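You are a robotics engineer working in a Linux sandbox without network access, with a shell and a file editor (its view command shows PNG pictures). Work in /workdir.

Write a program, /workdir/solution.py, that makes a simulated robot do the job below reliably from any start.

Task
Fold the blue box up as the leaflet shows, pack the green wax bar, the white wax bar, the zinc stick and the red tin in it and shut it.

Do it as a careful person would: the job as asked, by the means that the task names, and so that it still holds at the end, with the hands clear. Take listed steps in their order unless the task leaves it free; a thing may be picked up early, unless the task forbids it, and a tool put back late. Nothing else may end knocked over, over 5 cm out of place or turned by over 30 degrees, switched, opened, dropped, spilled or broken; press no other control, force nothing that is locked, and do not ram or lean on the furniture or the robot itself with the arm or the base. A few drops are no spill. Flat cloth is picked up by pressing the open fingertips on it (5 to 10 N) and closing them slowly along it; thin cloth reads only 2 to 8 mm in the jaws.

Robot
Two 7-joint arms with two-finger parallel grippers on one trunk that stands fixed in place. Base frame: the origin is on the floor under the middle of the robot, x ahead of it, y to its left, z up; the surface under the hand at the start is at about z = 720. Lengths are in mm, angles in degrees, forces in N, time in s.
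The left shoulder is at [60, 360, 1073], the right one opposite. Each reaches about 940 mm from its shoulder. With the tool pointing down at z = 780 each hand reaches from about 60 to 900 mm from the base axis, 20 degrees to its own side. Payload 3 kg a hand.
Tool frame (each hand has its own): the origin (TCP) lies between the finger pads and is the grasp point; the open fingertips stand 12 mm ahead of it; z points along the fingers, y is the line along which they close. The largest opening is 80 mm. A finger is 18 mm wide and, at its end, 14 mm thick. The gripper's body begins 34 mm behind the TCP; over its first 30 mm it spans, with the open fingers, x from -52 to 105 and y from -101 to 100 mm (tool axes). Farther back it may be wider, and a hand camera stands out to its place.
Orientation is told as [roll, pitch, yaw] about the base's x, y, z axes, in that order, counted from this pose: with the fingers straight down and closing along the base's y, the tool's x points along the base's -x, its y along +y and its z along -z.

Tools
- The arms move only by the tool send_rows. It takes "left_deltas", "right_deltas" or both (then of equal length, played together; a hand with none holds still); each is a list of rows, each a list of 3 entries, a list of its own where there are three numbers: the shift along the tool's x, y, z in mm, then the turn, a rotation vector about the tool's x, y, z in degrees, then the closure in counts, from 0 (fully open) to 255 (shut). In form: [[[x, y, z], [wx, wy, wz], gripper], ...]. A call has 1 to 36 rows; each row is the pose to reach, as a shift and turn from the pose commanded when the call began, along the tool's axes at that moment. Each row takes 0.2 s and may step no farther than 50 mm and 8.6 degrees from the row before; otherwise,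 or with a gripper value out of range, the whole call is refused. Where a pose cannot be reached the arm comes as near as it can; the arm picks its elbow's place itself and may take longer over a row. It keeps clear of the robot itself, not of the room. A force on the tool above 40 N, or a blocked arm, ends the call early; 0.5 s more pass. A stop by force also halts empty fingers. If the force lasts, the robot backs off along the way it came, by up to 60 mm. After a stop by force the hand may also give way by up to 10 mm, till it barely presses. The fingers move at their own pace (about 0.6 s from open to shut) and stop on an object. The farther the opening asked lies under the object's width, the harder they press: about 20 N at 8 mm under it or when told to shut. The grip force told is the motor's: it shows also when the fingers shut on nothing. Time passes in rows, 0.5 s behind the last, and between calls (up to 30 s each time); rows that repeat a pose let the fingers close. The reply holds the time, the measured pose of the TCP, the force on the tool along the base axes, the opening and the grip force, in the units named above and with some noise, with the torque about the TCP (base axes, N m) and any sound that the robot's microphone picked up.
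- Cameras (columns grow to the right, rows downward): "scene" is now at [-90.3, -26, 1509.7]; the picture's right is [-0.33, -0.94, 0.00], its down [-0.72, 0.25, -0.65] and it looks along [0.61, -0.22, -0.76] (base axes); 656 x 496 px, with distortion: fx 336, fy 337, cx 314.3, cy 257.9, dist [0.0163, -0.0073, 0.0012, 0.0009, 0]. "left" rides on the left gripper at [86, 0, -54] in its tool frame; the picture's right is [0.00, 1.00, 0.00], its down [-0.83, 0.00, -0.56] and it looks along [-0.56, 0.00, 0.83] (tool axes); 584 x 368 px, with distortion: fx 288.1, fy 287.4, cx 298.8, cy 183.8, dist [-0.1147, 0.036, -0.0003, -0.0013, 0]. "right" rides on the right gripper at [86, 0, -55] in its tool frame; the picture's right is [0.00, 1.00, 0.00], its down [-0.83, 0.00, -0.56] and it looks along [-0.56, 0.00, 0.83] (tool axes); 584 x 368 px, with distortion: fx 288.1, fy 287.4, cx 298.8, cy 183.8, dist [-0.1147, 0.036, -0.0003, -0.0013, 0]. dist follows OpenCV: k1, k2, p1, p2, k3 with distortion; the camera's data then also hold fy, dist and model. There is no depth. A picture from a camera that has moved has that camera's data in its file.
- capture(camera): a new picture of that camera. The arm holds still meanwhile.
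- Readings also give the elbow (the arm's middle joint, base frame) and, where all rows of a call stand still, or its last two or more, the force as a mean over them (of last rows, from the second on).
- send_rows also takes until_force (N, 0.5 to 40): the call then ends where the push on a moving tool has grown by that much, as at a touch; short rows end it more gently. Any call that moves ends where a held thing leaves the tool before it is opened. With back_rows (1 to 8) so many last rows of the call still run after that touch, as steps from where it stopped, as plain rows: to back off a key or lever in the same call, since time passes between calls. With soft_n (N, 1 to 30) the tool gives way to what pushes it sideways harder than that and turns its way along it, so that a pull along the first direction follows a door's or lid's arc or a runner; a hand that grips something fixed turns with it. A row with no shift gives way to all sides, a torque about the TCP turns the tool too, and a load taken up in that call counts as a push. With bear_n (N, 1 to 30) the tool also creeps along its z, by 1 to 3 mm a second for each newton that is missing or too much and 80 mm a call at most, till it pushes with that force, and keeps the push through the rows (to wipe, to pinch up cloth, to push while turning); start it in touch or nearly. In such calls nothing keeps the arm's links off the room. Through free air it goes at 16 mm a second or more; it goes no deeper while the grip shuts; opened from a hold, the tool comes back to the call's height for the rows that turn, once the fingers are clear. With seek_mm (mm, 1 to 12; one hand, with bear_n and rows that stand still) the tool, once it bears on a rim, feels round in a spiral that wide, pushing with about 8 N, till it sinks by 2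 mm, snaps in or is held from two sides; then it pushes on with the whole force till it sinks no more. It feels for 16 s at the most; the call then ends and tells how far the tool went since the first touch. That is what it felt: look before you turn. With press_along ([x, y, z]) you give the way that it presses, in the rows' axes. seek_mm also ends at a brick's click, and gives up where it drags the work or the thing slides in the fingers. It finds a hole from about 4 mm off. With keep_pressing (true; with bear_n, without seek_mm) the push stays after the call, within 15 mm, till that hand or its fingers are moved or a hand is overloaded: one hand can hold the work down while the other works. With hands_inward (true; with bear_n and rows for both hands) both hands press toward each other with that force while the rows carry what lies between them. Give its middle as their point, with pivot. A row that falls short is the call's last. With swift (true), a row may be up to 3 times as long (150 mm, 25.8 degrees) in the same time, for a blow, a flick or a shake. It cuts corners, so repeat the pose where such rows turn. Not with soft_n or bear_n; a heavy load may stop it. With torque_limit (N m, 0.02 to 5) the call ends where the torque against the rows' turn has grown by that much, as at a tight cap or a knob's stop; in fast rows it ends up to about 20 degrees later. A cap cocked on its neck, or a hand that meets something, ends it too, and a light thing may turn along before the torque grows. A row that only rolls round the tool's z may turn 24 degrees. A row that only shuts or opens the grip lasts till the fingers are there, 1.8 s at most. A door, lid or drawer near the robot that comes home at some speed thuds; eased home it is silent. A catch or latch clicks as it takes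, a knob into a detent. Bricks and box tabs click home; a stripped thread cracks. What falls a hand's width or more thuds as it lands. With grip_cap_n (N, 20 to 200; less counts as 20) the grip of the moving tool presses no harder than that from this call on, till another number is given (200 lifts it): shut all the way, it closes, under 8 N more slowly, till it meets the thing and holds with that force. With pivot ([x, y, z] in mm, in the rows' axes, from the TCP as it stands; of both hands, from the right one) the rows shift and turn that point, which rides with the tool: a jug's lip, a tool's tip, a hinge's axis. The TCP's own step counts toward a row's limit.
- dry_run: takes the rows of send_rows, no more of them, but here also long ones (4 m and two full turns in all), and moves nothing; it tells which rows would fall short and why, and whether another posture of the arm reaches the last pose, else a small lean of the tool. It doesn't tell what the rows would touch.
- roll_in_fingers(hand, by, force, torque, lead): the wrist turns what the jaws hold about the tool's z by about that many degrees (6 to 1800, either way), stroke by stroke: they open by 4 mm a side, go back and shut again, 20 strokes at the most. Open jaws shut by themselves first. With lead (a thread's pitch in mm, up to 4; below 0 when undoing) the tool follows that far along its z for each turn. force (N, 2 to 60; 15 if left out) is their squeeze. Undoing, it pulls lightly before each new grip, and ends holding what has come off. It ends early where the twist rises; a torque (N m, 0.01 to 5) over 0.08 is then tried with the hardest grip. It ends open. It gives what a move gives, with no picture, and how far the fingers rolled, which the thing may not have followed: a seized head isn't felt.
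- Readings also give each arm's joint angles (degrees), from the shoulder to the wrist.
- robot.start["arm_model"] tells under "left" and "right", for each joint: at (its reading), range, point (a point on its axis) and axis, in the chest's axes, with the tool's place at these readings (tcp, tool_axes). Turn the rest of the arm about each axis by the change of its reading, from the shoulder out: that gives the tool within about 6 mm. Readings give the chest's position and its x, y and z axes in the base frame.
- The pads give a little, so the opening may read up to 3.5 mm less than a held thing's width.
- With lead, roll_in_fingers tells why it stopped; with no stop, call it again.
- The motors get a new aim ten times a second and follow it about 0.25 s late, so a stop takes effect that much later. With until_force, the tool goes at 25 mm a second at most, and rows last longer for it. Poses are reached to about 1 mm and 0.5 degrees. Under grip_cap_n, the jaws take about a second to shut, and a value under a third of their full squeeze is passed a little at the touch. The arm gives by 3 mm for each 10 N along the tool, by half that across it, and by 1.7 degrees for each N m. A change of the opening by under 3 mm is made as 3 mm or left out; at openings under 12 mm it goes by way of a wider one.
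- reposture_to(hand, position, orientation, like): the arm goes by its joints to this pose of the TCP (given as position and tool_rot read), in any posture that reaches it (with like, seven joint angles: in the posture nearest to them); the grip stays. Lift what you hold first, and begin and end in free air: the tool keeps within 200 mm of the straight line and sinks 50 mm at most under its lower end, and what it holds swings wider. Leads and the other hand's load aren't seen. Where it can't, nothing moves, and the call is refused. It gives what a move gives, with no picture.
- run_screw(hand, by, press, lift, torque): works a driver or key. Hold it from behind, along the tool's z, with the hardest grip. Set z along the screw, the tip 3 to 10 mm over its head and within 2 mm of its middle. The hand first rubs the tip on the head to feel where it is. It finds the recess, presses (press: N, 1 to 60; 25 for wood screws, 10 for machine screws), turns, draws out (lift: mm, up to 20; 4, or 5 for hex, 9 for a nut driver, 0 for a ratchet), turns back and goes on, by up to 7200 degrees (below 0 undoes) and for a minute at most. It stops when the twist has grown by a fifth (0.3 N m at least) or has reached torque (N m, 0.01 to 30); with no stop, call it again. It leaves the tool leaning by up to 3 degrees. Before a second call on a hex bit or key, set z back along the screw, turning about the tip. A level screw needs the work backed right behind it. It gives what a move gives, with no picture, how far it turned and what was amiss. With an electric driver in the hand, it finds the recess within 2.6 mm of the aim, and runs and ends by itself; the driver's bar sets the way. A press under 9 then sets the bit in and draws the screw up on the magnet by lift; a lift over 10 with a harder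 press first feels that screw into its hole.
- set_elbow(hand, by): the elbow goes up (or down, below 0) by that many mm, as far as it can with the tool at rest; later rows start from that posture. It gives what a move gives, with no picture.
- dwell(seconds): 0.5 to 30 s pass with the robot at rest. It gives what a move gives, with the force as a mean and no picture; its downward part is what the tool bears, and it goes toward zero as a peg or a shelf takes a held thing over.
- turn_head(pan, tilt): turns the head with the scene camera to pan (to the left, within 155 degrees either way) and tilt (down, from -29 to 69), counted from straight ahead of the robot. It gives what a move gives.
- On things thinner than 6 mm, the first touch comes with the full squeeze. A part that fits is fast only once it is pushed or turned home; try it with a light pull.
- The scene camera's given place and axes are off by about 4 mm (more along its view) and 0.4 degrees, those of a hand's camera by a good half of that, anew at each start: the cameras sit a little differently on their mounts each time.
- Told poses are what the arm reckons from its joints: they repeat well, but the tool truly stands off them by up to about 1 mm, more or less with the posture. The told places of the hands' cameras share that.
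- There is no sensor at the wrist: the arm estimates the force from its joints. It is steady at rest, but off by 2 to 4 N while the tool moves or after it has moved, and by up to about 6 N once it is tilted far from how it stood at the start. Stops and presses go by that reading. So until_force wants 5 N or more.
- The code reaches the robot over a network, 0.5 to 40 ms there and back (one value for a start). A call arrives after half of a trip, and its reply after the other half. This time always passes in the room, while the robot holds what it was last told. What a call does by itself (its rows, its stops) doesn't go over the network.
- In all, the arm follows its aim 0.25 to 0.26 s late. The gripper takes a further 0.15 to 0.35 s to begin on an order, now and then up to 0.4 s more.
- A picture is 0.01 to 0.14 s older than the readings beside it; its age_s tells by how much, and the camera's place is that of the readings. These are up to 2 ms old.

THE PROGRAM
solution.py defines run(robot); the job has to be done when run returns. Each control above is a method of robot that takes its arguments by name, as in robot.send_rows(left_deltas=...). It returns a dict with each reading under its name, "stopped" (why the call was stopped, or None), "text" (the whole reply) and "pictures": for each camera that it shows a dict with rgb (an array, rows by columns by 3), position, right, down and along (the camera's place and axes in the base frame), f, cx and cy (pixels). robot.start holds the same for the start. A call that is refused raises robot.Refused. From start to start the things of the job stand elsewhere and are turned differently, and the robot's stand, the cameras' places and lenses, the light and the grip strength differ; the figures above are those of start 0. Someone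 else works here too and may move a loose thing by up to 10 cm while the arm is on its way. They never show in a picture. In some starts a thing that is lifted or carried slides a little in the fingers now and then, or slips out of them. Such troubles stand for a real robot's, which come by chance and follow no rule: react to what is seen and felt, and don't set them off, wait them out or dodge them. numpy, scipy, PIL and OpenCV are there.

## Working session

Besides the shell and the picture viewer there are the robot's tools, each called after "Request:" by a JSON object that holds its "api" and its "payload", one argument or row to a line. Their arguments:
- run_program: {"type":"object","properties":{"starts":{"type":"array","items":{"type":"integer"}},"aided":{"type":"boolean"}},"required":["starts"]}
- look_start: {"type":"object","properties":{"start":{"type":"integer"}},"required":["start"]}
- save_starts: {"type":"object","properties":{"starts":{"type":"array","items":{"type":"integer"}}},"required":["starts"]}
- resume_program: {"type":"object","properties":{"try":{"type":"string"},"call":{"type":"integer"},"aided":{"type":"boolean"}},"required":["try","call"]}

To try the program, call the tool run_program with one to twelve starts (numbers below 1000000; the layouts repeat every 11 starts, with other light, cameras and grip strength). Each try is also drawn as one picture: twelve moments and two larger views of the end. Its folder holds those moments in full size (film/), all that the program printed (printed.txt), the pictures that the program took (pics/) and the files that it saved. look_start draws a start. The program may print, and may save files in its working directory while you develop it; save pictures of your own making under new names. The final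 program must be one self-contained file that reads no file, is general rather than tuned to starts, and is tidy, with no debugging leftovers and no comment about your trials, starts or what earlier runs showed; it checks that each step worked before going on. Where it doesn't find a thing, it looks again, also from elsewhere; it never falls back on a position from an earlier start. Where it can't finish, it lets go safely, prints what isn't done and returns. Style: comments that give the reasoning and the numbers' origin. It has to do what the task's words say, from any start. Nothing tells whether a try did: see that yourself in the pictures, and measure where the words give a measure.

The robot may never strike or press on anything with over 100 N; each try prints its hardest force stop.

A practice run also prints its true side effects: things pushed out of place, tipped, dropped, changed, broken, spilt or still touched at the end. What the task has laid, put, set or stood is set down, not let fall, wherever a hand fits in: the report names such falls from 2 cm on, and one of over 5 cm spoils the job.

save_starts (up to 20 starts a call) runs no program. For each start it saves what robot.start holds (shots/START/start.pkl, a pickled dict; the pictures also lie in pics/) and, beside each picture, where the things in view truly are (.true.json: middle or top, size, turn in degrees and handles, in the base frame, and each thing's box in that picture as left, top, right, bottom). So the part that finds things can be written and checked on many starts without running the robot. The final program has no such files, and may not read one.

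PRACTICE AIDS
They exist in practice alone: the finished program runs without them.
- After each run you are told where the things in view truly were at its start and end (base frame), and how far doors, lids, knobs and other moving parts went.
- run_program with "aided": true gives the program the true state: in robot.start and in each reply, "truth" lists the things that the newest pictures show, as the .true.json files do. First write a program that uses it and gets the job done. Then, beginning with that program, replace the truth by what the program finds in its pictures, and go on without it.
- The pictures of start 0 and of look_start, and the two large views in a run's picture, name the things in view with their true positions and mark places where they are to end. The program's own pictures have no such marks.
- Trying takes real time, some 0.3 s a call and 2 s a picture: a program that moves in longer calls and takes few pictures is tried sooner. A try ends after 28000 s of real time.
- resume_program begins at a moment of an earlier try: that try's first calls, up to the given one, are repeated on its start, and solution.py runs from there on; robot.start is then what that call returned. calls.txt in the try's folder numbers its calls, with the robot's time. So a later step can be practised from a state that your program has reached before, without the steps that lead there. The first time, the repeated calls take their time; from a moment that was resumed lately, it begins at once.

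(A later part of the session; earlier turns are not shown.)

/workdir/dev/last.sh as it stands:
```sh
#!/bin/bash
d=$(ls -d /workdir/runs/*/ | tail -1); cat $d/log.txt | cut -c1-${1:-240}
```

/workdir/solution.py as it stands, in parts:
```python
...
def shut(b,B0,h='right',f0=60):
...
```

View /tmp/o.png

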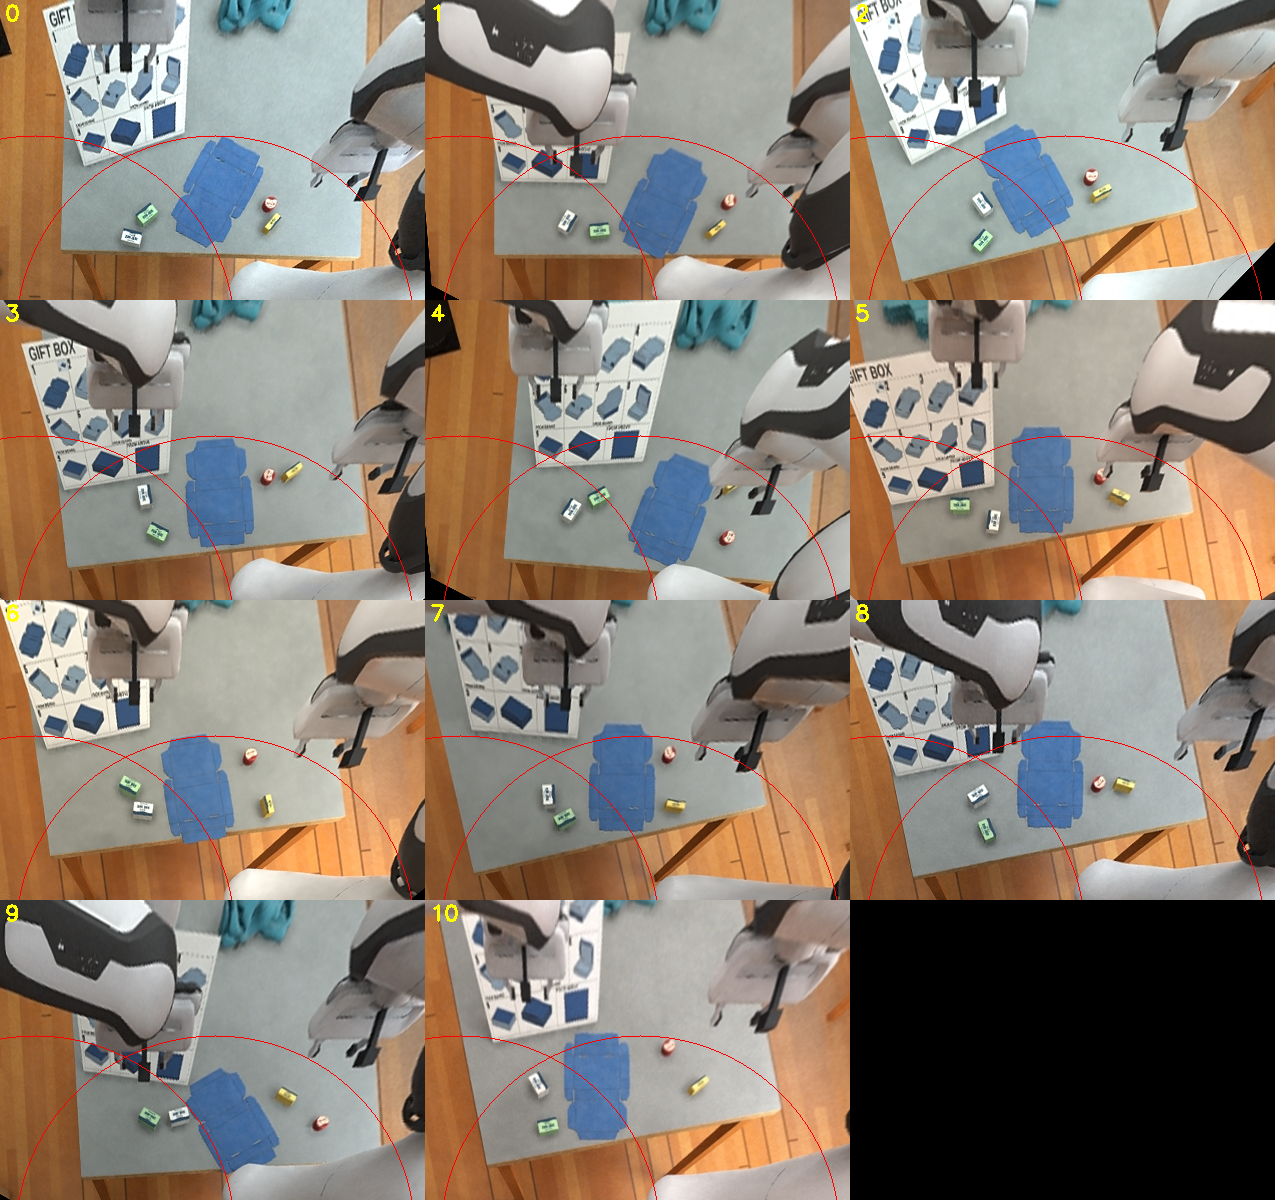

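```bash
mkdir -p /workdir/src; cd /workdir; cat > src/1_head.py <<'E'
"""Fold the blue mailer box, pack four things in it and shut it.

The leaflet's way: sides up, front ears in, front wall up and rolled over until
its tabs sit in the floor's slots, back ears in, back wall up, wings and flap
folded, lid shut with wings and flap inside.

A crease keeps only about 0.6 of the angle it was bent to, so a panel that has
to stand by itself is bent to some 150 degrees. The flap is left springy on
purpose: wedged against the front wall, it is what holds the lid shut.

Units are mm, degrees, N and s. Box frame: origin on the table under the middle
of the floor, y toward the lid, z up.
"""
import re

import cv2
import numpy as np
from scipy.ndimage import distance_transform_edt, map_coordinates
from scipy.spatial.transform import Rotation

TABLE = 720.0
X, Y, Z = np.eye(3)
SHOULDER = {"left": np.array([60.0, 360.0]), "right": np.array([60.0, -360.0])}
TIP, FINGER = 12.0, 14.0  # a fingertip's lead over the TCP, and its thickness
DOWN = np.diag([-1.0, 1.0, -1.0])  # the tool's axes at roll = pitch = yaw = 0
SET_TIME = 7.0  # a held crease takes its set with a time constant of about 3 s


class Mishap(Exception):
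    """A step went wrong in a way that a new look and another go may mend."""


class GiveUp(Exception):
    """The job cannot be finished."""


def sin(angle):
    return np.sin(np.radians(angle))


def cos(angle):
    return np.cos(np.radians(angle))


def bearing(v):
    return np.degrees(np.arctan2(v[1], v[0]))


def wrap(angle):
    return (angle + 180) % 360 - 180


def norm(v):
    return np.linalg.norm(v, axis=-1)


def rot(axis, angle):
    return cv2.Rodrigues(np.radians(angle) * np.asarray(axis, float))[0]


def upright(camera_side):
    """Tool axes with the fingers straight down and the hand camera on that side."""
    return np.stack([camera_side, np.cross(-Z, camera_side), -Z], axis=1)


def leaning(camera_side, angle):
    """As upright, with the wrist leaning toward the camera's side by that angle."""
    return upright(camera_side) @ rot(Y, -angle)


E
cat > src/2_arm.py <<'E'
# ---------------------------------------------------------------- the arms

class Link:
    """The robot, its newest readings and its two hands."""

    def __init__(self, robot):
        self.robot, self.reply = robot, robot.start
        self.left, self.right = Hand(self, "left"), Hand(self, "right")


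class Hand:
    """One arm, driven by poses in the base frame: (p, R, jaw) is its command."""

    def __init__(self, link, name):
        self.link, self.robot, self.name = link, link.robot, name
        self.side = 1 if name == "right" else -1
        self.p, self.R = self.pose()
        self.jaw = self.read("gripper_width")
        self.zero = np.zeros(3)

    def read(self, what):
        return self.link.reply[f"{self.name}_{what}"]

    def pose(self):
        turn = Rotation.from_euler("xyz", self.read("tool_rot"), degrees=True)
        return np.array(self.read("position"), float), turn.as_matrix() @ DOWN

    def point(self, in_tool):
        """Where a point of the tool is measured to be."""
        p, R = self.pose()
        return p + R @ in_tool

    def tare(self):
        self.zero = np.array(self.read("contact_force"), float)

    def force(self):
        return self.read("contact_force") - self.zero

    def path(self, way, step=40.0, turn=8.0, hold=0, holding=False, **options):
        """Go through poses (p, R, jaw); R and jaw may be None or left out.

        Card that gives way between the jaws also reads as a held thing leaving
        the tool, so that stop counts as a mishap only when holding is set.
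        """
        poses = [(self.p, self.R, self.jaw)]
        for goal in way:
            p0, R0, _ = last = poses[-1]
            p, R, jaw = (old if new is None else new
                         for new, old in zip((*goal, None, None), last))
            swing = Rotation.from_matrix(R0.T @ R).as_rotvec(degrees=True)
            count = int(max(1, np.ceil(norm(p - p0) / step), np.ceil(norm(swing) / turn)))
            poses += [(p0 + (p - p0) * k, R0 @ rot(swing, k), jaw)
                      for k in np.arange(1, count + 1) / count]
        poses = poses[1:] + poses[-1:] * hold
        while poses:
            batch = poses[:36]
            rows = [[(self.R.T @ (p - self.p)).tolist(),
                     Rotation.from_matrix(self.R.T @ R).as_rotvec(degrees=True).tolist(),
                     int(round(np.clip(255 * (1 - jaw / 80), 0, 255)))] for p, R, jaw in batch]
            reply = self.robot.send_rows(**{self.name + "_deltas": rows}, **options)
            self.link.reply = reply
            self.p, self.R, self.jaw = batch[-1]
            played = len(batch)
            if reply["stopped"] or "out of reach" in reply["text"]:
                self.p, self.R = self.pose()
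                why = reply["stopped"] or f"a pose is out of the {self.name} arm's reach"
                row = re.search(r"row (\d+).*held thing", why)
                if holding or not row:
                    self.jaw = self.jaw if holding else self.read("gripper_width")
                    raise Mishap(why)
                played = max(1, int(row.group(1)) - 1)
            poses = poses[played:]

    def move(self, p, R=None, jaw=None, **options):
        self.path([(p, R, jaw)], **options)

    def set_jaw(self, jaw, **options):
        """Open or shut on the spot; the first row lasts until the fingers are there."""
        self.move(None, None, jaw, hold=2, **options)
        return self.read("gripper_width")

    def dwell(self, seconds):
        self.link.reply = self.robot.dwell(seconds=seconds)

    def rise(self, height):
        """Take off any push gently, then go straight up to that height over the table."""
        p = self.pose()[0]
        if p[2] - self.p[2] > 2:
            self.move(p + 4 * Z, step=4)
        if self.p[2] < TABLE + height - 1:
            self.move(np.array([*self.p[:2], TABLE + height]))

    def twist(self, p, R):
        """How far that pose turns the last joint from the middle of its +-164 degrees.

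        The hand is mounted 45 degrees off that middle.
        """
        Q = R @ DOWN
        yaw = bearing([Q[0, 0] + Q[1, 1], Q[1, 0] - Q[0, 1]])
        return wrap(yaw - bearing(p[:2] - SHOULDER[self.name]) - 45 * self.side)

    def fly(self, p, R, jaw=None, height=110.0):
        """Travel at that height to the spot over p, and leave the descent to the caller.

        The posture asked for swings the elbow outward, so the two wrists can
        work close together.
        """
        self.rise(height)
        if jaw is not None and abs(jaw - self.read("gripper_width")) > 1.5:
            self.move(None, None, jaw, grip_cap_n=200)
        top = np.array([*p[:2], max(p[2], TABLE + height)])
        swing = self.side * bearing(p[:2] - SHOULDER[self.name])
        like = [swing - 35, 25, 35, 120, -21, 35, -45 - self.side * self.twist(p, R)]
        angles = Rotation.from_matrix(R @ DOWN).as_euler("xyz", degrees=True)
        try:
            self.link.reply = self.robot.reposture_to(
                hand=self.name, position=top.tolist(), orientation=angles.tolist(), like=like)
        except self.robot.Refused as refusal:
            raise Mishap(f"the {self.name} arm cannot get there: {refusal}") from None
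        self.p, self.R = top, R
        if self.link.reply["stopped"]:
            self.p, self.R = self.pose()
            raise Mishap(self.link.reply["stopped"])


E
cat > dev/dbg.py <<'E'

# ---- DEV ONLY
import pickle, time, traceback
_log=open('log.txt','w',buffering=1)
np.set_printoptions(precision=1,suppress=True,linewidth=200)
def log(*a): print(*a,file=_log)
def truth(rep): return {t['name'].replace('blue box ',''):t for t in rep.get('truth',[])}
_n=[0]
def keep(rep,cam,tag):
    _n[0]+=1; pic=dict(rep['pictures'][cam]); pic['rgb']=cv2.imencode('.png',np.asarray(pic['rgb'],np.uint8))[1]
    pickle.dump(dict(pic=pic,truth=truth(rep),rep={k:v for k,v in rep.items() if k not in('pictures','truth')}),open('d%03d_%s.pkl'%(_n[0],tag),'wb'))
E
cat > /tmp/run.py <<'E'
def view(h,eye,side,tilt,tag,height=150):
    R=leaning(side,-tilt); p=eye-R@[86,0,-55]
    try:
        h.fly(p,R,80,height); 
        if h.p[2]>p[2]+1: h.move(p)
        keep(h.robot.capture(camera='right'),'right',tag); log(tag,h.link.reply['time'],h.read('joint angles'))
    except Mishap as e: log(tag,e)
def run(robot):
    k=Link(robot); L,R=k.left,k.right
    L.fly(np.array([200,720,0.]),upright(rot(Z,40)@-X),height=320)
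    R.fly(np.array([200,-780,0.]),upright(rot(Z,-40)@-X),height=290)
    rep=robot.capture(camera='scene'); keep(rep,'scene','scene'); T=truth(rep); log(rep['time'],L.read('joint angles'),R.read('joint angles'),list(rep['pictures']['scene']))
    bx=T['blue box']; Q=rot(Z,bx['yaw']); c=np.array([*bx['centre'][:2],TABLE]); s=Q[:,0]*np.sign(Q[1,0])
    view(R,c+Q@[0,55,300],s,22,'flat'); view(R,c+Q@[0,-20,260],-s,22,'flat'); view(R,c+Q@[0,130,260],-s,22,'flat')
    for n in ('zinc stick','red tin','green wax bar','white wax bar'):
        p=np.array([*T[n]['centre'][:2],TABLE+245]); view(R,p,rot(Z,bearing(p[:2]-SHOULDER['right']))@-Y,18,n.split()[0])
E
cat src/1_head.py src/2_arm.py dev/dbg.py /tmp/run.py > solution.py; python3 -m py_compile solution.py
```

```text
(no output)
```

Request:
{"api": "run_program", "payload": {
  "starts": [0,1,2,4,5,9,10],
  "aided": true
}}

```text
start 0: the program crashed; ended at 6 s after 3 calls; force stops 0; side effects: none; picture: runs/067_start0/film.png
truly, at the start (base frame, mm): blue box middle [682.0, -387.0, 721.0], turned 61.0 degrees; green wax bar middle [535.0, -80.0, 732.0], turned 129.0 degrees; blue box inside top [680.0, -386.0, 723.0], turned 61.0 degrees; white wax bar middle [445.0, -22.0, 732.0], turned 76.0 degrees; zinc stick middle [496.0, -570.0, 733.0], turned -40.0 degrees; red tin middle [574.0, -564.0, 731.0], turned 84.0 degrees; blue box left lid wing middle [480.0, -393.0, 721.0], turned to 0.0 degrees (shut 90.0, open 0.0); blue box left back ear middle [551.0, -443.0, 721.0], turned to 0.0 degrees (shut 90.0, open 0.0); leaflet middle [893.0, -3.0, 853.0], turned -72.0 degrees; blue box left side middle [629.0, -485.0, 721.0], turned to 0.0 degrees (shut 90.0, open 0.0); blue box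 lid middle [531.0, -305.0, 721.0], turned to 0.0 degrees (shut 90.0, open 0.0); blue box right lid wing middle [577.0, -215.0, 721.0], turned to 0.0 degrees (shut 90.0, open 0.0); blue box lid flap middle [461.0, -267.0, 721.0], turned to 0.0 degrees (shut 90.0, open 0.0); blue box back wall middle [604.0, -345.0, 721.0], turned to -0.0 degrees (shut 90.0, open 0.0); blue box right back ear middle [658.0, -248.0, 721.0], turned to 0.0 degrees (shut 90.0, open 0.0); blue box left front ear middle [708.0, -528.0, 721.0], turned to 0.0 degrees (shut 90.0, open 0.0)
truly, at the end (base frame, mm): blue box middle [682.0, -387.0, 721.0], turned 61.0 degrees; green wax bar middle [535.0, -80.0, 732.0], turned 129.0 degrees; blue box inside top [680.0, -386.0, 723.0], turned 61.0 degrees; white wax bar middle [445.0, -22.0, 732.0], turned 76.0 degrees; zinc stick middle [496.0, -570.0, 733.0], turned -40.0 degrees; red tin middle [574.0, -564.0, 731.0], turned 84.0 degrees
truly, parts that move: blue box left lid wing turns from 90 (shut) to 0 (open) degrees: 0 at the start, 0 to 0 on the way, 0 at the end; blue box left back ear turns from 90 (shut) to 0 (open) degrees: 0 at the start, 0 to 0 on the way, 0 at the end; blue box left side turns from 90 (shut) to 0 (open) degrees: 0 at the start, 0 to 0 on the way, 0 at the end; blue box lid turns from 90 (shut) to 0 (open) degrees: 0 at the start, 0 to 0 on the way, 0 at the end; blue box right lid wing turns from 90 (shut) to 0 (open) degrees: 0 at the start, 0 to 0 on the way, 0 at the end; blue box lid flap turns from 90 (shut) to 0 (open) degrees: 0 at the start, 0 to 0 on the way, 0 at the end; blue box back wall turns from 90 (shut) to 0 (open) degrees: -0 at the start, -0 to -0 on the way, -0 at the end; blue box right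 back ear turns from 90 (shut) to 0 (open) degrees: 0 at the start, 0 to 0 on the way, 0 at the end
Traceback (most recent call last):
  File "solution.py", line 218, in run
    rep=robot.capture(camera='scene'); keep(rep,'scene','scene'); T=truth(rep); log(rep['time'],L.read('joint angles'),R.read('joint angles'),list(rep['pictures']['scene']))
                                                                                    ~~~^^^^^^^^
KeyError: 'time'

start 1: the program crashed; ended at 6 s after 3 calls; force stops 0; side effects: none; picture: runs/067_start1/film.png
truly, at the start (base frame, mm): blue box middle [540.0, -422.0, 721.0], turned -114.0 degrees; green wax bar middle [469.0, -183.0, 732.0], turned 96.0 degrees; blue box inside top [541.0, -422.0, 723.0], turned -114.0 degrees; white wax bar middle [499.0, -59.0, 732.0], turned -29.0 degrees; zinc stick middle [477.0, -639.0, 733.0], turned 130.0 degrees; red tin middle [586.0, -694.0, 731.0], turned -2.0 degrees; blue box right front ear middle [412.0, -486.0, 721.0], turned to 0.0 degrees (shut 90.0, open 0.0); blue box right side middle [494.0, -523.0, 721.0], turned to 0.0 degrees (shut 90.0, open 0.0); blue box front wall middle [458.0, -386.0, 721.0], turned to -0.0 degrees (shut 90.0, open 0.0); blue box wall top middle [438.0, -376.0, 721.0], turned to -0.0 degrees (shut 90.0, open 0.0); blue box inner wall middle [417.0, -367.0, 721.0], turned to 0.0 degrees (shut 90.0, open 0.0); blue box right back ear middle [575.0, -559.0, 721.0], turned to 0.0 degrees (shut 90.0, open 0.0); blue box back wall middle [621.0, -458.0, 721.0], turned to -0.0 degrees (shut 90.0, open 0.0); blue box right lid wing middle [658.0, -586.0, 721.0], turned to 0.0 degrees (shut 90.0, open 0.0); blue box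 left front ear middle [503.0, -284.0, 721.0], turned to 0.0 degrees (shut 90.0, open 0.0); blue box left side middle [585.0, -320.0, 721.0], turned to 0.0 degrees (shut 90.0, open 0.0)
truly, at the end (base frame, mm): blue box middle [540.0, -422.0, 721.0], turned -114.0 degrees; green wax bar middle [469.0, -183.0, 732.0], turned 96.0 degrees; blue box inside top [541.0, -422.0, 723.0], turned -114.0 degrees; white wax bar middle [499.0, -59.0, 732.0], turned -29.0 degrees; zinc stick middle [477.0, -639.0, 733.0], turned 130.0 degrees; red tin middle [586.0, -694.0, 731.0], turned -2.0 degrees
truly, parts that move: blue box right front ear turns from 90 (shut) to 0 (open) degrees: 0 at the start, 0 to 0 on the way, 0 at the end; blue box right side turns from 90 (shut) to 0 (open) degrees: 0 at the start, 0 to 0 on the way, 0 at the end; blue box front wall turns from 90 (shut) to 0 (open) degrees: -0 at the start, -0 to -0 on the way, -0 at the end; blue box wall top turns from 90 (shut) to 0 (open) degrees: -0 at the start, -0 to -0 on the way, -0 at the end; blue box inner wall turns from 90 (shut) to 0 (open) degrees: 0 at the start, 0 to 0 on the way, 0 at the end; blue box right back ear turns from 90 (shut) to 0 (open) degrees: 0 at the start, 0 to 0 on the way, 0 at the end; blue box back wall turns from 90 (shut) to 0 (open) degrees: -0 at the start, -0 to -0 on the way, -0 at the end; blue box right lid wing turns from 90 (shut) to 0 (open) degrees: 0 at the start, 0 to 0 on the way, 0 at the end
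Traceback (most recent call last):
  File "solution.py", line 218, in run
    rep=robot.capture(camera='scene'); keep(rep,'scene','scene'); T=truth(rep); log(rep['time'],L.read('joint angles'),R.read('joint angles'),list(rep['pictures']['scene']))
                                                                                    ~~~^^^^^^^^
KeyError: 'time'

start 2: the program crashed; ended at 6 s after 3 calls; force stops 0; side effects: none; picture: runs/067_start2/film.png
truly, at the start (base frame, mm): blue box middle [616.0, -222.0, 721.0], turned -62.0 degrees; green wax bar middle [422.0, -23.0, 732.0], turned 138.0 degrees; blue box inside top [617.0, -222.0, 723.0], turned -62.0 degrees; white wax bar middle [563.0, -27.0, 732.0], turned 36.0 degrees; zinc stick middle [600.0, -482.0, 733.0], turned -62.0 degrees; red tin middle [665.0, -444.0, 731.0], turned 94.0 degrees; blue box right front ear middle [588.0, -363.0, 721.0], turned to 0.0 degrees (shut 90.0, open 0.0); blue box inner wall middle [497.0, -285.0, 721.0], turned to 0.0 degrees (shut 90.0, open 0.0); blue box wall top middle [517.0, -275.0, 721.0], turned to -0.0 degrees (shut 90.0, open 0.0); blue box front wall middle [537.0, -264.0, 721.0], turned to -0.0 degrees (shut 90.0, open 0.0); blue box left side middle [564.0, -124.0, 721.0], turned to 0.0 degrees (shut 90.0, open 0.0); blue box right side middle [668.0, -321.0, 721.0], turned to 0.0 degrees (shut 90.0, open 0.0); blue box left back ear middle [641.0, -83.0, 721.0], turned to 0.0 degrees (shut 90.0, open 0.0); blue box left front ear middle [484.0, -167.0, 721.0], turned to 0.0 degrees (shut 90.0, open 0.0); blue box left lid wing middle [722.0, -51.0, 721.0], turned to 0.0 degrees (shut 90.0, open 0.0); blue box back wall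 middle [694.0, -181.0, 721.0], turned to -0.0 degrees (shut 90.0, open 0.0)
truly, at the end (base frame, mm): blue box middle [616.0, -222.0, 721.0], turned -62.0 degrees; green wax bar middle [422.0, -23.0, 732.0], turned 138.0 degrees; blue box inside top [617.0, -222.0, 723.0], turned -62.0 degrees; white wax bar middle [563.0, -27.0, 732.0], turned 36.0 degrees; zinc stick middle [600.0, -482.0, 733.0], turned -62.0 degrees; red tin middle [665.0, -444.0, 731.0], turned 94.0 degrees
truly, parts that move: blue box right front ear turns from 90 (shut) to 0 (open) degrees: 0 at the start, 0 to 0 on the way, 0 at the end; blue box inner wall turns from 90 (shut) to 0 (open) degrees: 0 at the start, 0 to 0 on the way, 0 at the end; blue box wall top turns from 90 (shut) to 0 (open) degrees: -0 at the start, -0 to -0 on the way, -0 at the end; blue box front wall turns from 90 (shut) to 0 (open) degrees: -0 at the start, -0 to -0 on the way, -0 at the end; blue box left side turns from 90 (shut) to 0 (open) degrees: 0 at the start, 0 to 0 on the way, 0 at the end; blue box right side turns from 90 (shut) to 0 (open) degrees: 0 at the start, 0 to 0 on the way, 0 at the end; blue box left back ear turns from 90 (shut) to 0 (open) degrees: 0 at the start, 0 to 0 on the way, 0 at the end; blue box left front ear turns from 90 (shut) to 0 (open) degrees: 0 at the start, 0 to 0 on the way, 0 at the end
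Traceback (most recent call last):
  File "solution.py", line 218, in run
    rep=robot.capture(camera='scene'); keep(rep,'scene','scene'); T=truth(rep); log(rep['time'],L.read('joint angles'),R.read('joint angles'),list(rep['pictures']['scene']))
                                                                                    ~~~^^^^^^^^
KeyError: 'time'

start 4: the program crashed; ended at 8 s after 5 calls; force stops 0; side effects: none; picture: runs/067_start4/film.png
truly, at the start (base frame, mm): blue box middle [501.0, -463.0, 721.0], turned -111.0 degrees; green wax bar middle [592.0, -187.0, 732.0], turned 119.0 degrees; blue box inside top [503.0, -464.0, 723.0], turned -111.0 degrees; white wax bar middle [540.0, -80.0, 732.0], turned 147.0 degrees; zinc stick middle [641.0, -709.0, 733.0], turned -55.0 degrees; red tin middle [435.0, -691.0, 731.0], turned 151.0 degrees; blue box right front ear middle [378.0, -535.0, 721.0], turned to 0.0 degrees (shut 90.0, open 0.0); blue box wall top middle [397.0, -424.0, 721.0], turned to -0.0 degrees (shut 90.0, open 0.0); blue box inner wall middle [376.0, -416.0, 721.0], turned to 0.0 degrees (shut 90.0, open 0.0); blue box front wall middle [418.0, -432.0, 721.0], turned to -0.0 degrees (shut 90.0, open 0.0); blue box right side middle [461.0, -567.0, 721.0], turned to 0.0 degrees (shut 90.0, open 0.0); leaflet middle [826.0, -149.0, 853.0], turned -87.0 degrees; blue box left front ear middle [456.0, -328.0, 721.0], turned to 0.0 degrees (shut 90.0, open 0.0); blue box right back ear middle [544.0, -598.0, 721.0], turned to 0.0 degrees (shut 90.0, open 0.0); blue box left side middle [541.0, -359.0, 721.0], turned to 0.0 degrees (shut 90.0, open 0.0); blue box back wall middle [584.0, -495.0, 721.0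], turned to -0.0 degrees (shut 90.0, open 0.0)
truly, at the end (base frame, mm): blue box middle [501.0, -463.0, 721.0], turned -111.0 degrees; green wax bar middle [592.0, -187.0, 732.0], turned 119.0 degrees; blue box inside top [503.0, -464.0, 723.0], turned -111.0 degrees; white wax bar middle [540.0, -80.0, 732.0], turned 147.0 degrees; zinc stick middle [641.0, -709.0, 733.0], turned -55.0 degrees; red tin middle [435.0, -691.0, 731.0], turned 151.0 degrees; blue box right front ear middle [378.0, -535.0, 721.0], turned to 0.0 degrees (shut 90.0, open 0.0); blue box right side middle [461.0, -567.0, 721.0], turned to 0.0 degrees (shut 90.0, open 0.0)
truly, parts that move: blue box right front ear turns from 90 (shut) to 0 (open) degrees: 0 at the start, 0 to 0 on the way, 0 at the end; blue box wall top turns from 90 (shut) to 0 (open) degrees: -0 at the start, -0 to -0 on the way, -0 at the end; blue box inner wall turns from 90 (shut) to 0 (open) degrees: 0 at the start, 0 to 0 on the way, 0 at the end; blue box front wall turns from 90 (shut) to 0 (open) degrees: -0 at the start, -0 to -0 on the way, -0 at the end; blue box right side turns from 90 (shut) to 0 (open) degrees: 0 at the start, 0 to 0 on the way, 0 at the end; blue box left front ear turns from 90 (shut) to 0 (open) degrees: 0 at the start, 0 to 0 on the way, 0 at the end; blue box right back ear turns from 90 (shut) to 0 (open) degrees: 0 at the start, 0 to 0 on the way, 0 at the end; blue box left side turns from 90 (shut) to 0 (open) degrees: 0 at the start, 0 to 0 on the way, 0 at the end
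Traceback (most recent call last):
  File "solution.py", line 218, in run
    rep=robot.capture(camera='scene'); keep(rep,'scene','scene'); T=truth(rep); log(rep['time'],L.read('joint angles'),R.read('joint angles'),list(rep['pictures']['scene']))
                                                                                    ~~~^^^^^^^^
KeyError: 'time'

start 5: the program crashed; ended at 6 s after 3 calls; force stops 0; side effects: none; picture: runs/067_start5/film.png
truly, at the start (base frame, mm): blue box middle [623.0, -259.0, 721.0], turned -90.0 degrees; green wax bar middle [567.0, 66.0, 732.0], turned 90.0 degrees; blue box inside top [624.0, -259.0, 723.0], turned -90.0 degrees; white wax bar middle [502.0, -65.0, 732.0], turned 173.0 degrees; zinc stick middle [599.0, -562.0, 733.0], turned -116.0 degrees; red tin middle [683.0, -492.0, 731.0], turned -135.0 degrees; leaflet middle [710.0, 154.0, 853.0], turned -79.0 degrees; blue box left side middle [623.0, -148.0, 721.0], turned to 0.0 degrees (shut 90.0, open 0.0); blue box right front ear middle [533.0, -370.0, 721.0], turned to 0.0 degrees (shut 90.0, open 0.0); blue box inner wall middle [489.0, -259.0, 721.0], turned to 0.0 degrees (shut 90.0, open 0.0); blue box left front ear middle [533.0, -148.0, 721.0], turned to 0.0 degrees (shut 90.0, open 0.0); blue box left back ear middle [711.0, -148.0, 721.0], turned to 0.0 degrees (shut 90.0, open 0.0); blue box wall top middle [511.0, -259.0, 721.0], turned to -0.0 degrees (shut 90.0, open 0.0); blue box front wall middle [534.0, -259.0, 721.0], turned to -0.0 degrees (shut 90.0, open 0.0); blue box left lid wing middle [797.0, -158.0, 721.0], turned to 0.0 degrees (shut 90.0, open 0.0); blue box right side middle [623.0, -370.0, 721.0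], turned to 0.0 degrees (shut 90.0, open 0.0)
truly, at the end (base frame, mm): blue box middle [623.0, -259.0, 721.0], turned -90.0 degrees; green wax bar middle [567.0, 66.0, 732.0], turned 90.0 degrees; blue box inside top [624.0, -259.0, 723.0], turned -90.0 degrees; white wax bar middle [502.0, -65.0, 732.0], turned 173.0 degrees; zinc stick middle [599.0, -562.0, 733.0], turned -116.0 degrees; red tin middle [683.0, -492.0, 731.0], turned -135.0 degrees
truly, parts that move: blue box left side turns from 90 (shut) to 0 (open) degrees: 0 at the start, 0 to 0 on the way, 0 at the end; blue box right front ear turns from 90 (shut) to 0 (open) degrees: 0 at the start, 0 to 0 on the way, 0 at the end; blue box inner wall turns from 90 (shut) to 0 (open) degrees: 0 at the start, 0 to 0 on the way, 0 at the end; blue box left front ear turns from 90 (shut) to 0 (open) degrees: 0 at the start, 0 to 0 on the way, 0 at the end; blue box left back ear turns from 90 (shut) to 0 (open) degrees: 0 at the start, 0 to 0 on the way, 0 at the end; blue box wall top turns from 90 (shut) to 0 (open) degrees: -0 at the start, -0 to -0 on the way, -0 at the end; blue box front wall turns from 90 (shut) to 0 (open) degrees: -0 at the start, -0 to -0 on the way, -0 at the end; blue box left lid wing turns from 90 (shut) to 0 (open) degrees: 0 at the start, 0 to 0 on the way, 0 at the end
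Traceback (most recent call last):
  File "solution.py", line 218, in run
    rep=robot.capture(camera='scene'); keep(rep,'scene','scene'); T=truth(rep); log(rep['time'],L.read('joint angles'),R.read('joint angles'),list(rep['pictures']['scene']))
                                                                                    ~~~^^^^^^^^
KeyError: 'time'

start 9: the program crashed; ended at 7 s after 3 calls; force stops 0; side effects: none; picture: runs/067_start9/film.png
truly, at the start (base frame, mm): blue box middle [463.0, -449.0, 721.0], turned -60.0 degrees; green wax bar middle [517.0, -91.0, 732.0], turned -121.0 degrees; blue box inside top [464.0, -448.0, 723.0], turned -60.0 degrees; white wax bar middle [526.0, -208.0, 732.0], turned -75.0 degrees; zinc stick middle [601.0, -627.0, 733.0], turned 60.0 degrees; red tin middle [497.0, -765.0, 731.0], turned -70.0 degrees; blue box right front ear middle [441.0, -590.0, 721.0], turned to 0.0 degrees (shut 90.0, open 0.0); blue box right side middle [519.0, -545.0, 721.0], turned to 0.0 degrees (shut 90.0, open 0.0); blue box front wall middle [386.0, -493.0, 721.0], turned to -0.0 degrees (shut 90.0, open 0.0); blue box wall top middle [366.0, -505.0, 721.0], turned to -0.0 degrees (shut 90.0, open 0.0); blue box inner wall middle [347.0, -516.0, 721.0], turned to -0.0 degrees (shut 90.0, open 0.0); blue box right back ear middle [595.0, -501.0, 721.0], turned to 0.0 degrees (shut 90.0, open 0.0); blue box back wall middle [540.0, -404.0, 721.0], turned to -0.0 degrees (shut 90.0, open 0.0); blue box left front ear middle [329.0, -398.0, 721.0], turned to -0.0 degrees (shut 90.0, open 0.0); blue box left side middle [407.0, -353.0, 721.0], turned to 0.0 degrees (shut 90.0, open 0.0); blue box left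 back ear middle [484.0, -309.0, 721.0], turned to 0.0 degrees (shut 90.0, open 0.0)
truly, at the end (base frame, mm): blue box middle [463.0, -449.0, 721.0], turned -60.0 degrees; green wax bar middle [517.0, -91.0, 732.0], turned -121.0 degrees; blue box inside top [464.0, -448.0, 723.0], turned -60.0 degrees; white wax bar middle [526.0, -208.0, 732.0], turned -75.0 degrees; zinc stick middle [601.0, -627.0, 733.0], turned 60.0 degrees; red tin middle [497.0, -765.0, 731.0], turned -70.0 degrees; blue box inner wall middle [347.0, -516.0, 721.0], turned to -0.0 degrees (shut 90.0, open 0.0); blue box right front ear middle [441.0, -590.0, 721.0], turned to 0.0 degrees (shut 90.0, open 0.0); blue box wall top middle [366.0, -505.0, 721.0], turned to -0.0 degrees (shut 90.0, open 0.0); blue box front wall middle [386.0, -493.0, 721.0], turned to -0.0 degrees (shut 90.0, open 0.0)
truly, parts that move: blue box right front ear turns from 90 (shut) to 0 (open) degrees: 0 at the start, 0 to 0 on the way, 0 at the end; blue box right side turns from 90 (shut) to 0 (open) degrees: 0 at the start, 0 to 0 on the way, 0 at the end; blue box front wall turns from 90 (shut) to 0 (open) degrees: -0 at the start, -0 to -0 on the way, -0 at the end; blue box wall top turns from 90 (shut) to 0 (open) degrees: -0 at the start, -0 to -0 on the way, -0 at the end; blue box inner wall turns from 90 (shut) to 0 (open) degrees: -0 at the start, -0 to -0 on the way, -0 at the end; blue box right back ear turns from 90 (shut) to 0 (open) degrees: 0 at the start, 0 to 0 on the way, 0 at the end; blue box back wall turns from 90 (shut) to 0 (open) degrees: -0 at the start, -0 to -0 on the way, -0 at the end; blue box left front ear turns from 90 (shut) to 0 (open) degrees: -0 at the start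, -0 to -0 on the way, -0 at the end
Traceback (most recent call last):
  File "solution.py", line 218, in run
    rep=robot.capture(camera='scene'); keep(rep,'scene','scene'); T=truth(rep); log(rep['time'],L.read('joint angles'),R.read('joint angles'),list(rep['pictures']['scene']))
                                                                                    ~~~^^^^^^^^
KeyError: 'time'

start 10: the program crashed; ended at 7 s after 4 calls; force stops 0; side effects: none; picture: runs/067_start10/film.png
truly, at the start (base frame, mm): blue box middle [713.0, -192.0, 721.0], turned 91.0 degrees; green wax bar middle [488.0, 2.0, 732.0], turned 103.0 degrees; blue box inside top [711.0, -192.0, 723.0], turned 91.0 degrees; white wax bar middle [650.0, 38.0, 732.0], turned 30.0 degrees; zinc stick middle [650.0, -586.0, 733.0], turned 127.0 degrees; red tin middle [799.0, -470.0, 731.0], turned 125.0 degrees; blue box right side middle [712.0, -81.0, 721.0], turned to 0.0 degrees (shut 90.0, open 0.0); blue box right back ear middle [624.0, -82.0, 721.0], turned to 0.0 degrees (shut 90.0, open 0.0); blue box right front ear middle [802.0, -80.0, 721.0], turned to 0.0 degrees (shut 90.0, open 0.0); leaflet middle [963.0, 31.0, 853.0], turned -78.0 degrees; blue box right lid wing middle [537.0, -92.0, 721.0], turned to 0.0 degrees (shut 90.0, open 0.0); blue box back wall middle [624.0, -193.0, 721.0], turned to -0.0 degrees (shut 90.0, open 0.0); blue box front wall middle [802.0, -191.0, 721.0], turned to -0.0 degrees (shut 90.0, open 0.0); blue box wall top middle [825.0, -191.0, 721.0], turned to -0.0 degrees (shut 90.0, open 0.0); blue box inner wall middle [847.0, -191.0, 721.0], turned to 0.0 degrees (shut 90.0, open 0.0); blue box left lid wing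 middle [539.0, -295.0, 721.0], turned to 0.0 degrees (shut 90.0, open 0.0)
truly, at the end (base frame, mm): blue box middle [713.0, -192.0, 721.0], turned 91.0 degrees; green wax bar middle [488.0, 2.0, 732.0], turned 103.0 degrees; blue box inside top [711.0, -192.0, 723.0], turned 91.0 degrees; white wax bar middle [650.0, 38.0, 732.0], turned 30.0 degrees; zinc stick middle [650.0, -586.0, 733.0], turned 127.0 degrees; red tin middle [799.0, -470.0, 731.0], turned 125.0 degrees
truly, parts that move: blue box right side turns from 90 (shut) to 0 (open) degrees: 0 at the start, 0 to 0 on the way, 0 at the end; blue box right back ear turns from 90 (shut) to 0 (open) degrees: 0 at the start, 0 to 0 on the way, 0 at the end; blue box right front ear turns from 90 (shut) to 0 (open) degrees: 0 at the start, 0 to 0 on the way, 0 at the end; blue box right lid wing turns from 90 (shut) to 0 (open) degrees: 0 at the start, 0 to 0 on the way, 0 at the end; blue box back wall turns from 90 (shut) to 0 (open) degrees: -0 at the start, -0 to -0 on the way, -0 at the end; blue box front wall turns from 90 (shut) to 0 (open) degrees: -0 at the start, -0 to -0 on the way, -0 at the end; blue box wall top turns from 90 (shut) to 0 (open) degrees: -0 at the start, -0 to -0 on the way, -0 at the end; blue box inner wall turns from 90 (shut) to 0 (open) degrees: 0 at the start, 0 to 0 on the way, 0 at the end
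Traceback (most recent call last):
  File "solution.py", line 218, in run
    rep=robot.capture(camera='scene'); keep(rep,'scene','scene'); T=truth(rep); log(rep['time'],L.read('joint angles'),R.read('joint angles'),list(rep['pictures']['scene']))
                                                                                    ~~~^^^^^^^^
KeyError: 'time'
```

```bash
cd /workdir; for d in $(ls -d runs/*/ | tail -7); do echo $d; grep -c . $d/log.txt; grep cannot $d/log.txt; done; dev/last.sh 300; ls $(ls -d runs/*/ | tail -1)
```

```text
runs/067_start0/
0
runs/067_start1/
0
runs/067_start10/
0
runs/067_start2/
0
runs/067_start4/
0
runs/067_start5/
0
runs/067_start9/
0
calls.txt
d001_scene.pkl
film
film.png
log.txt
pics
printed.txt
solution.py
```

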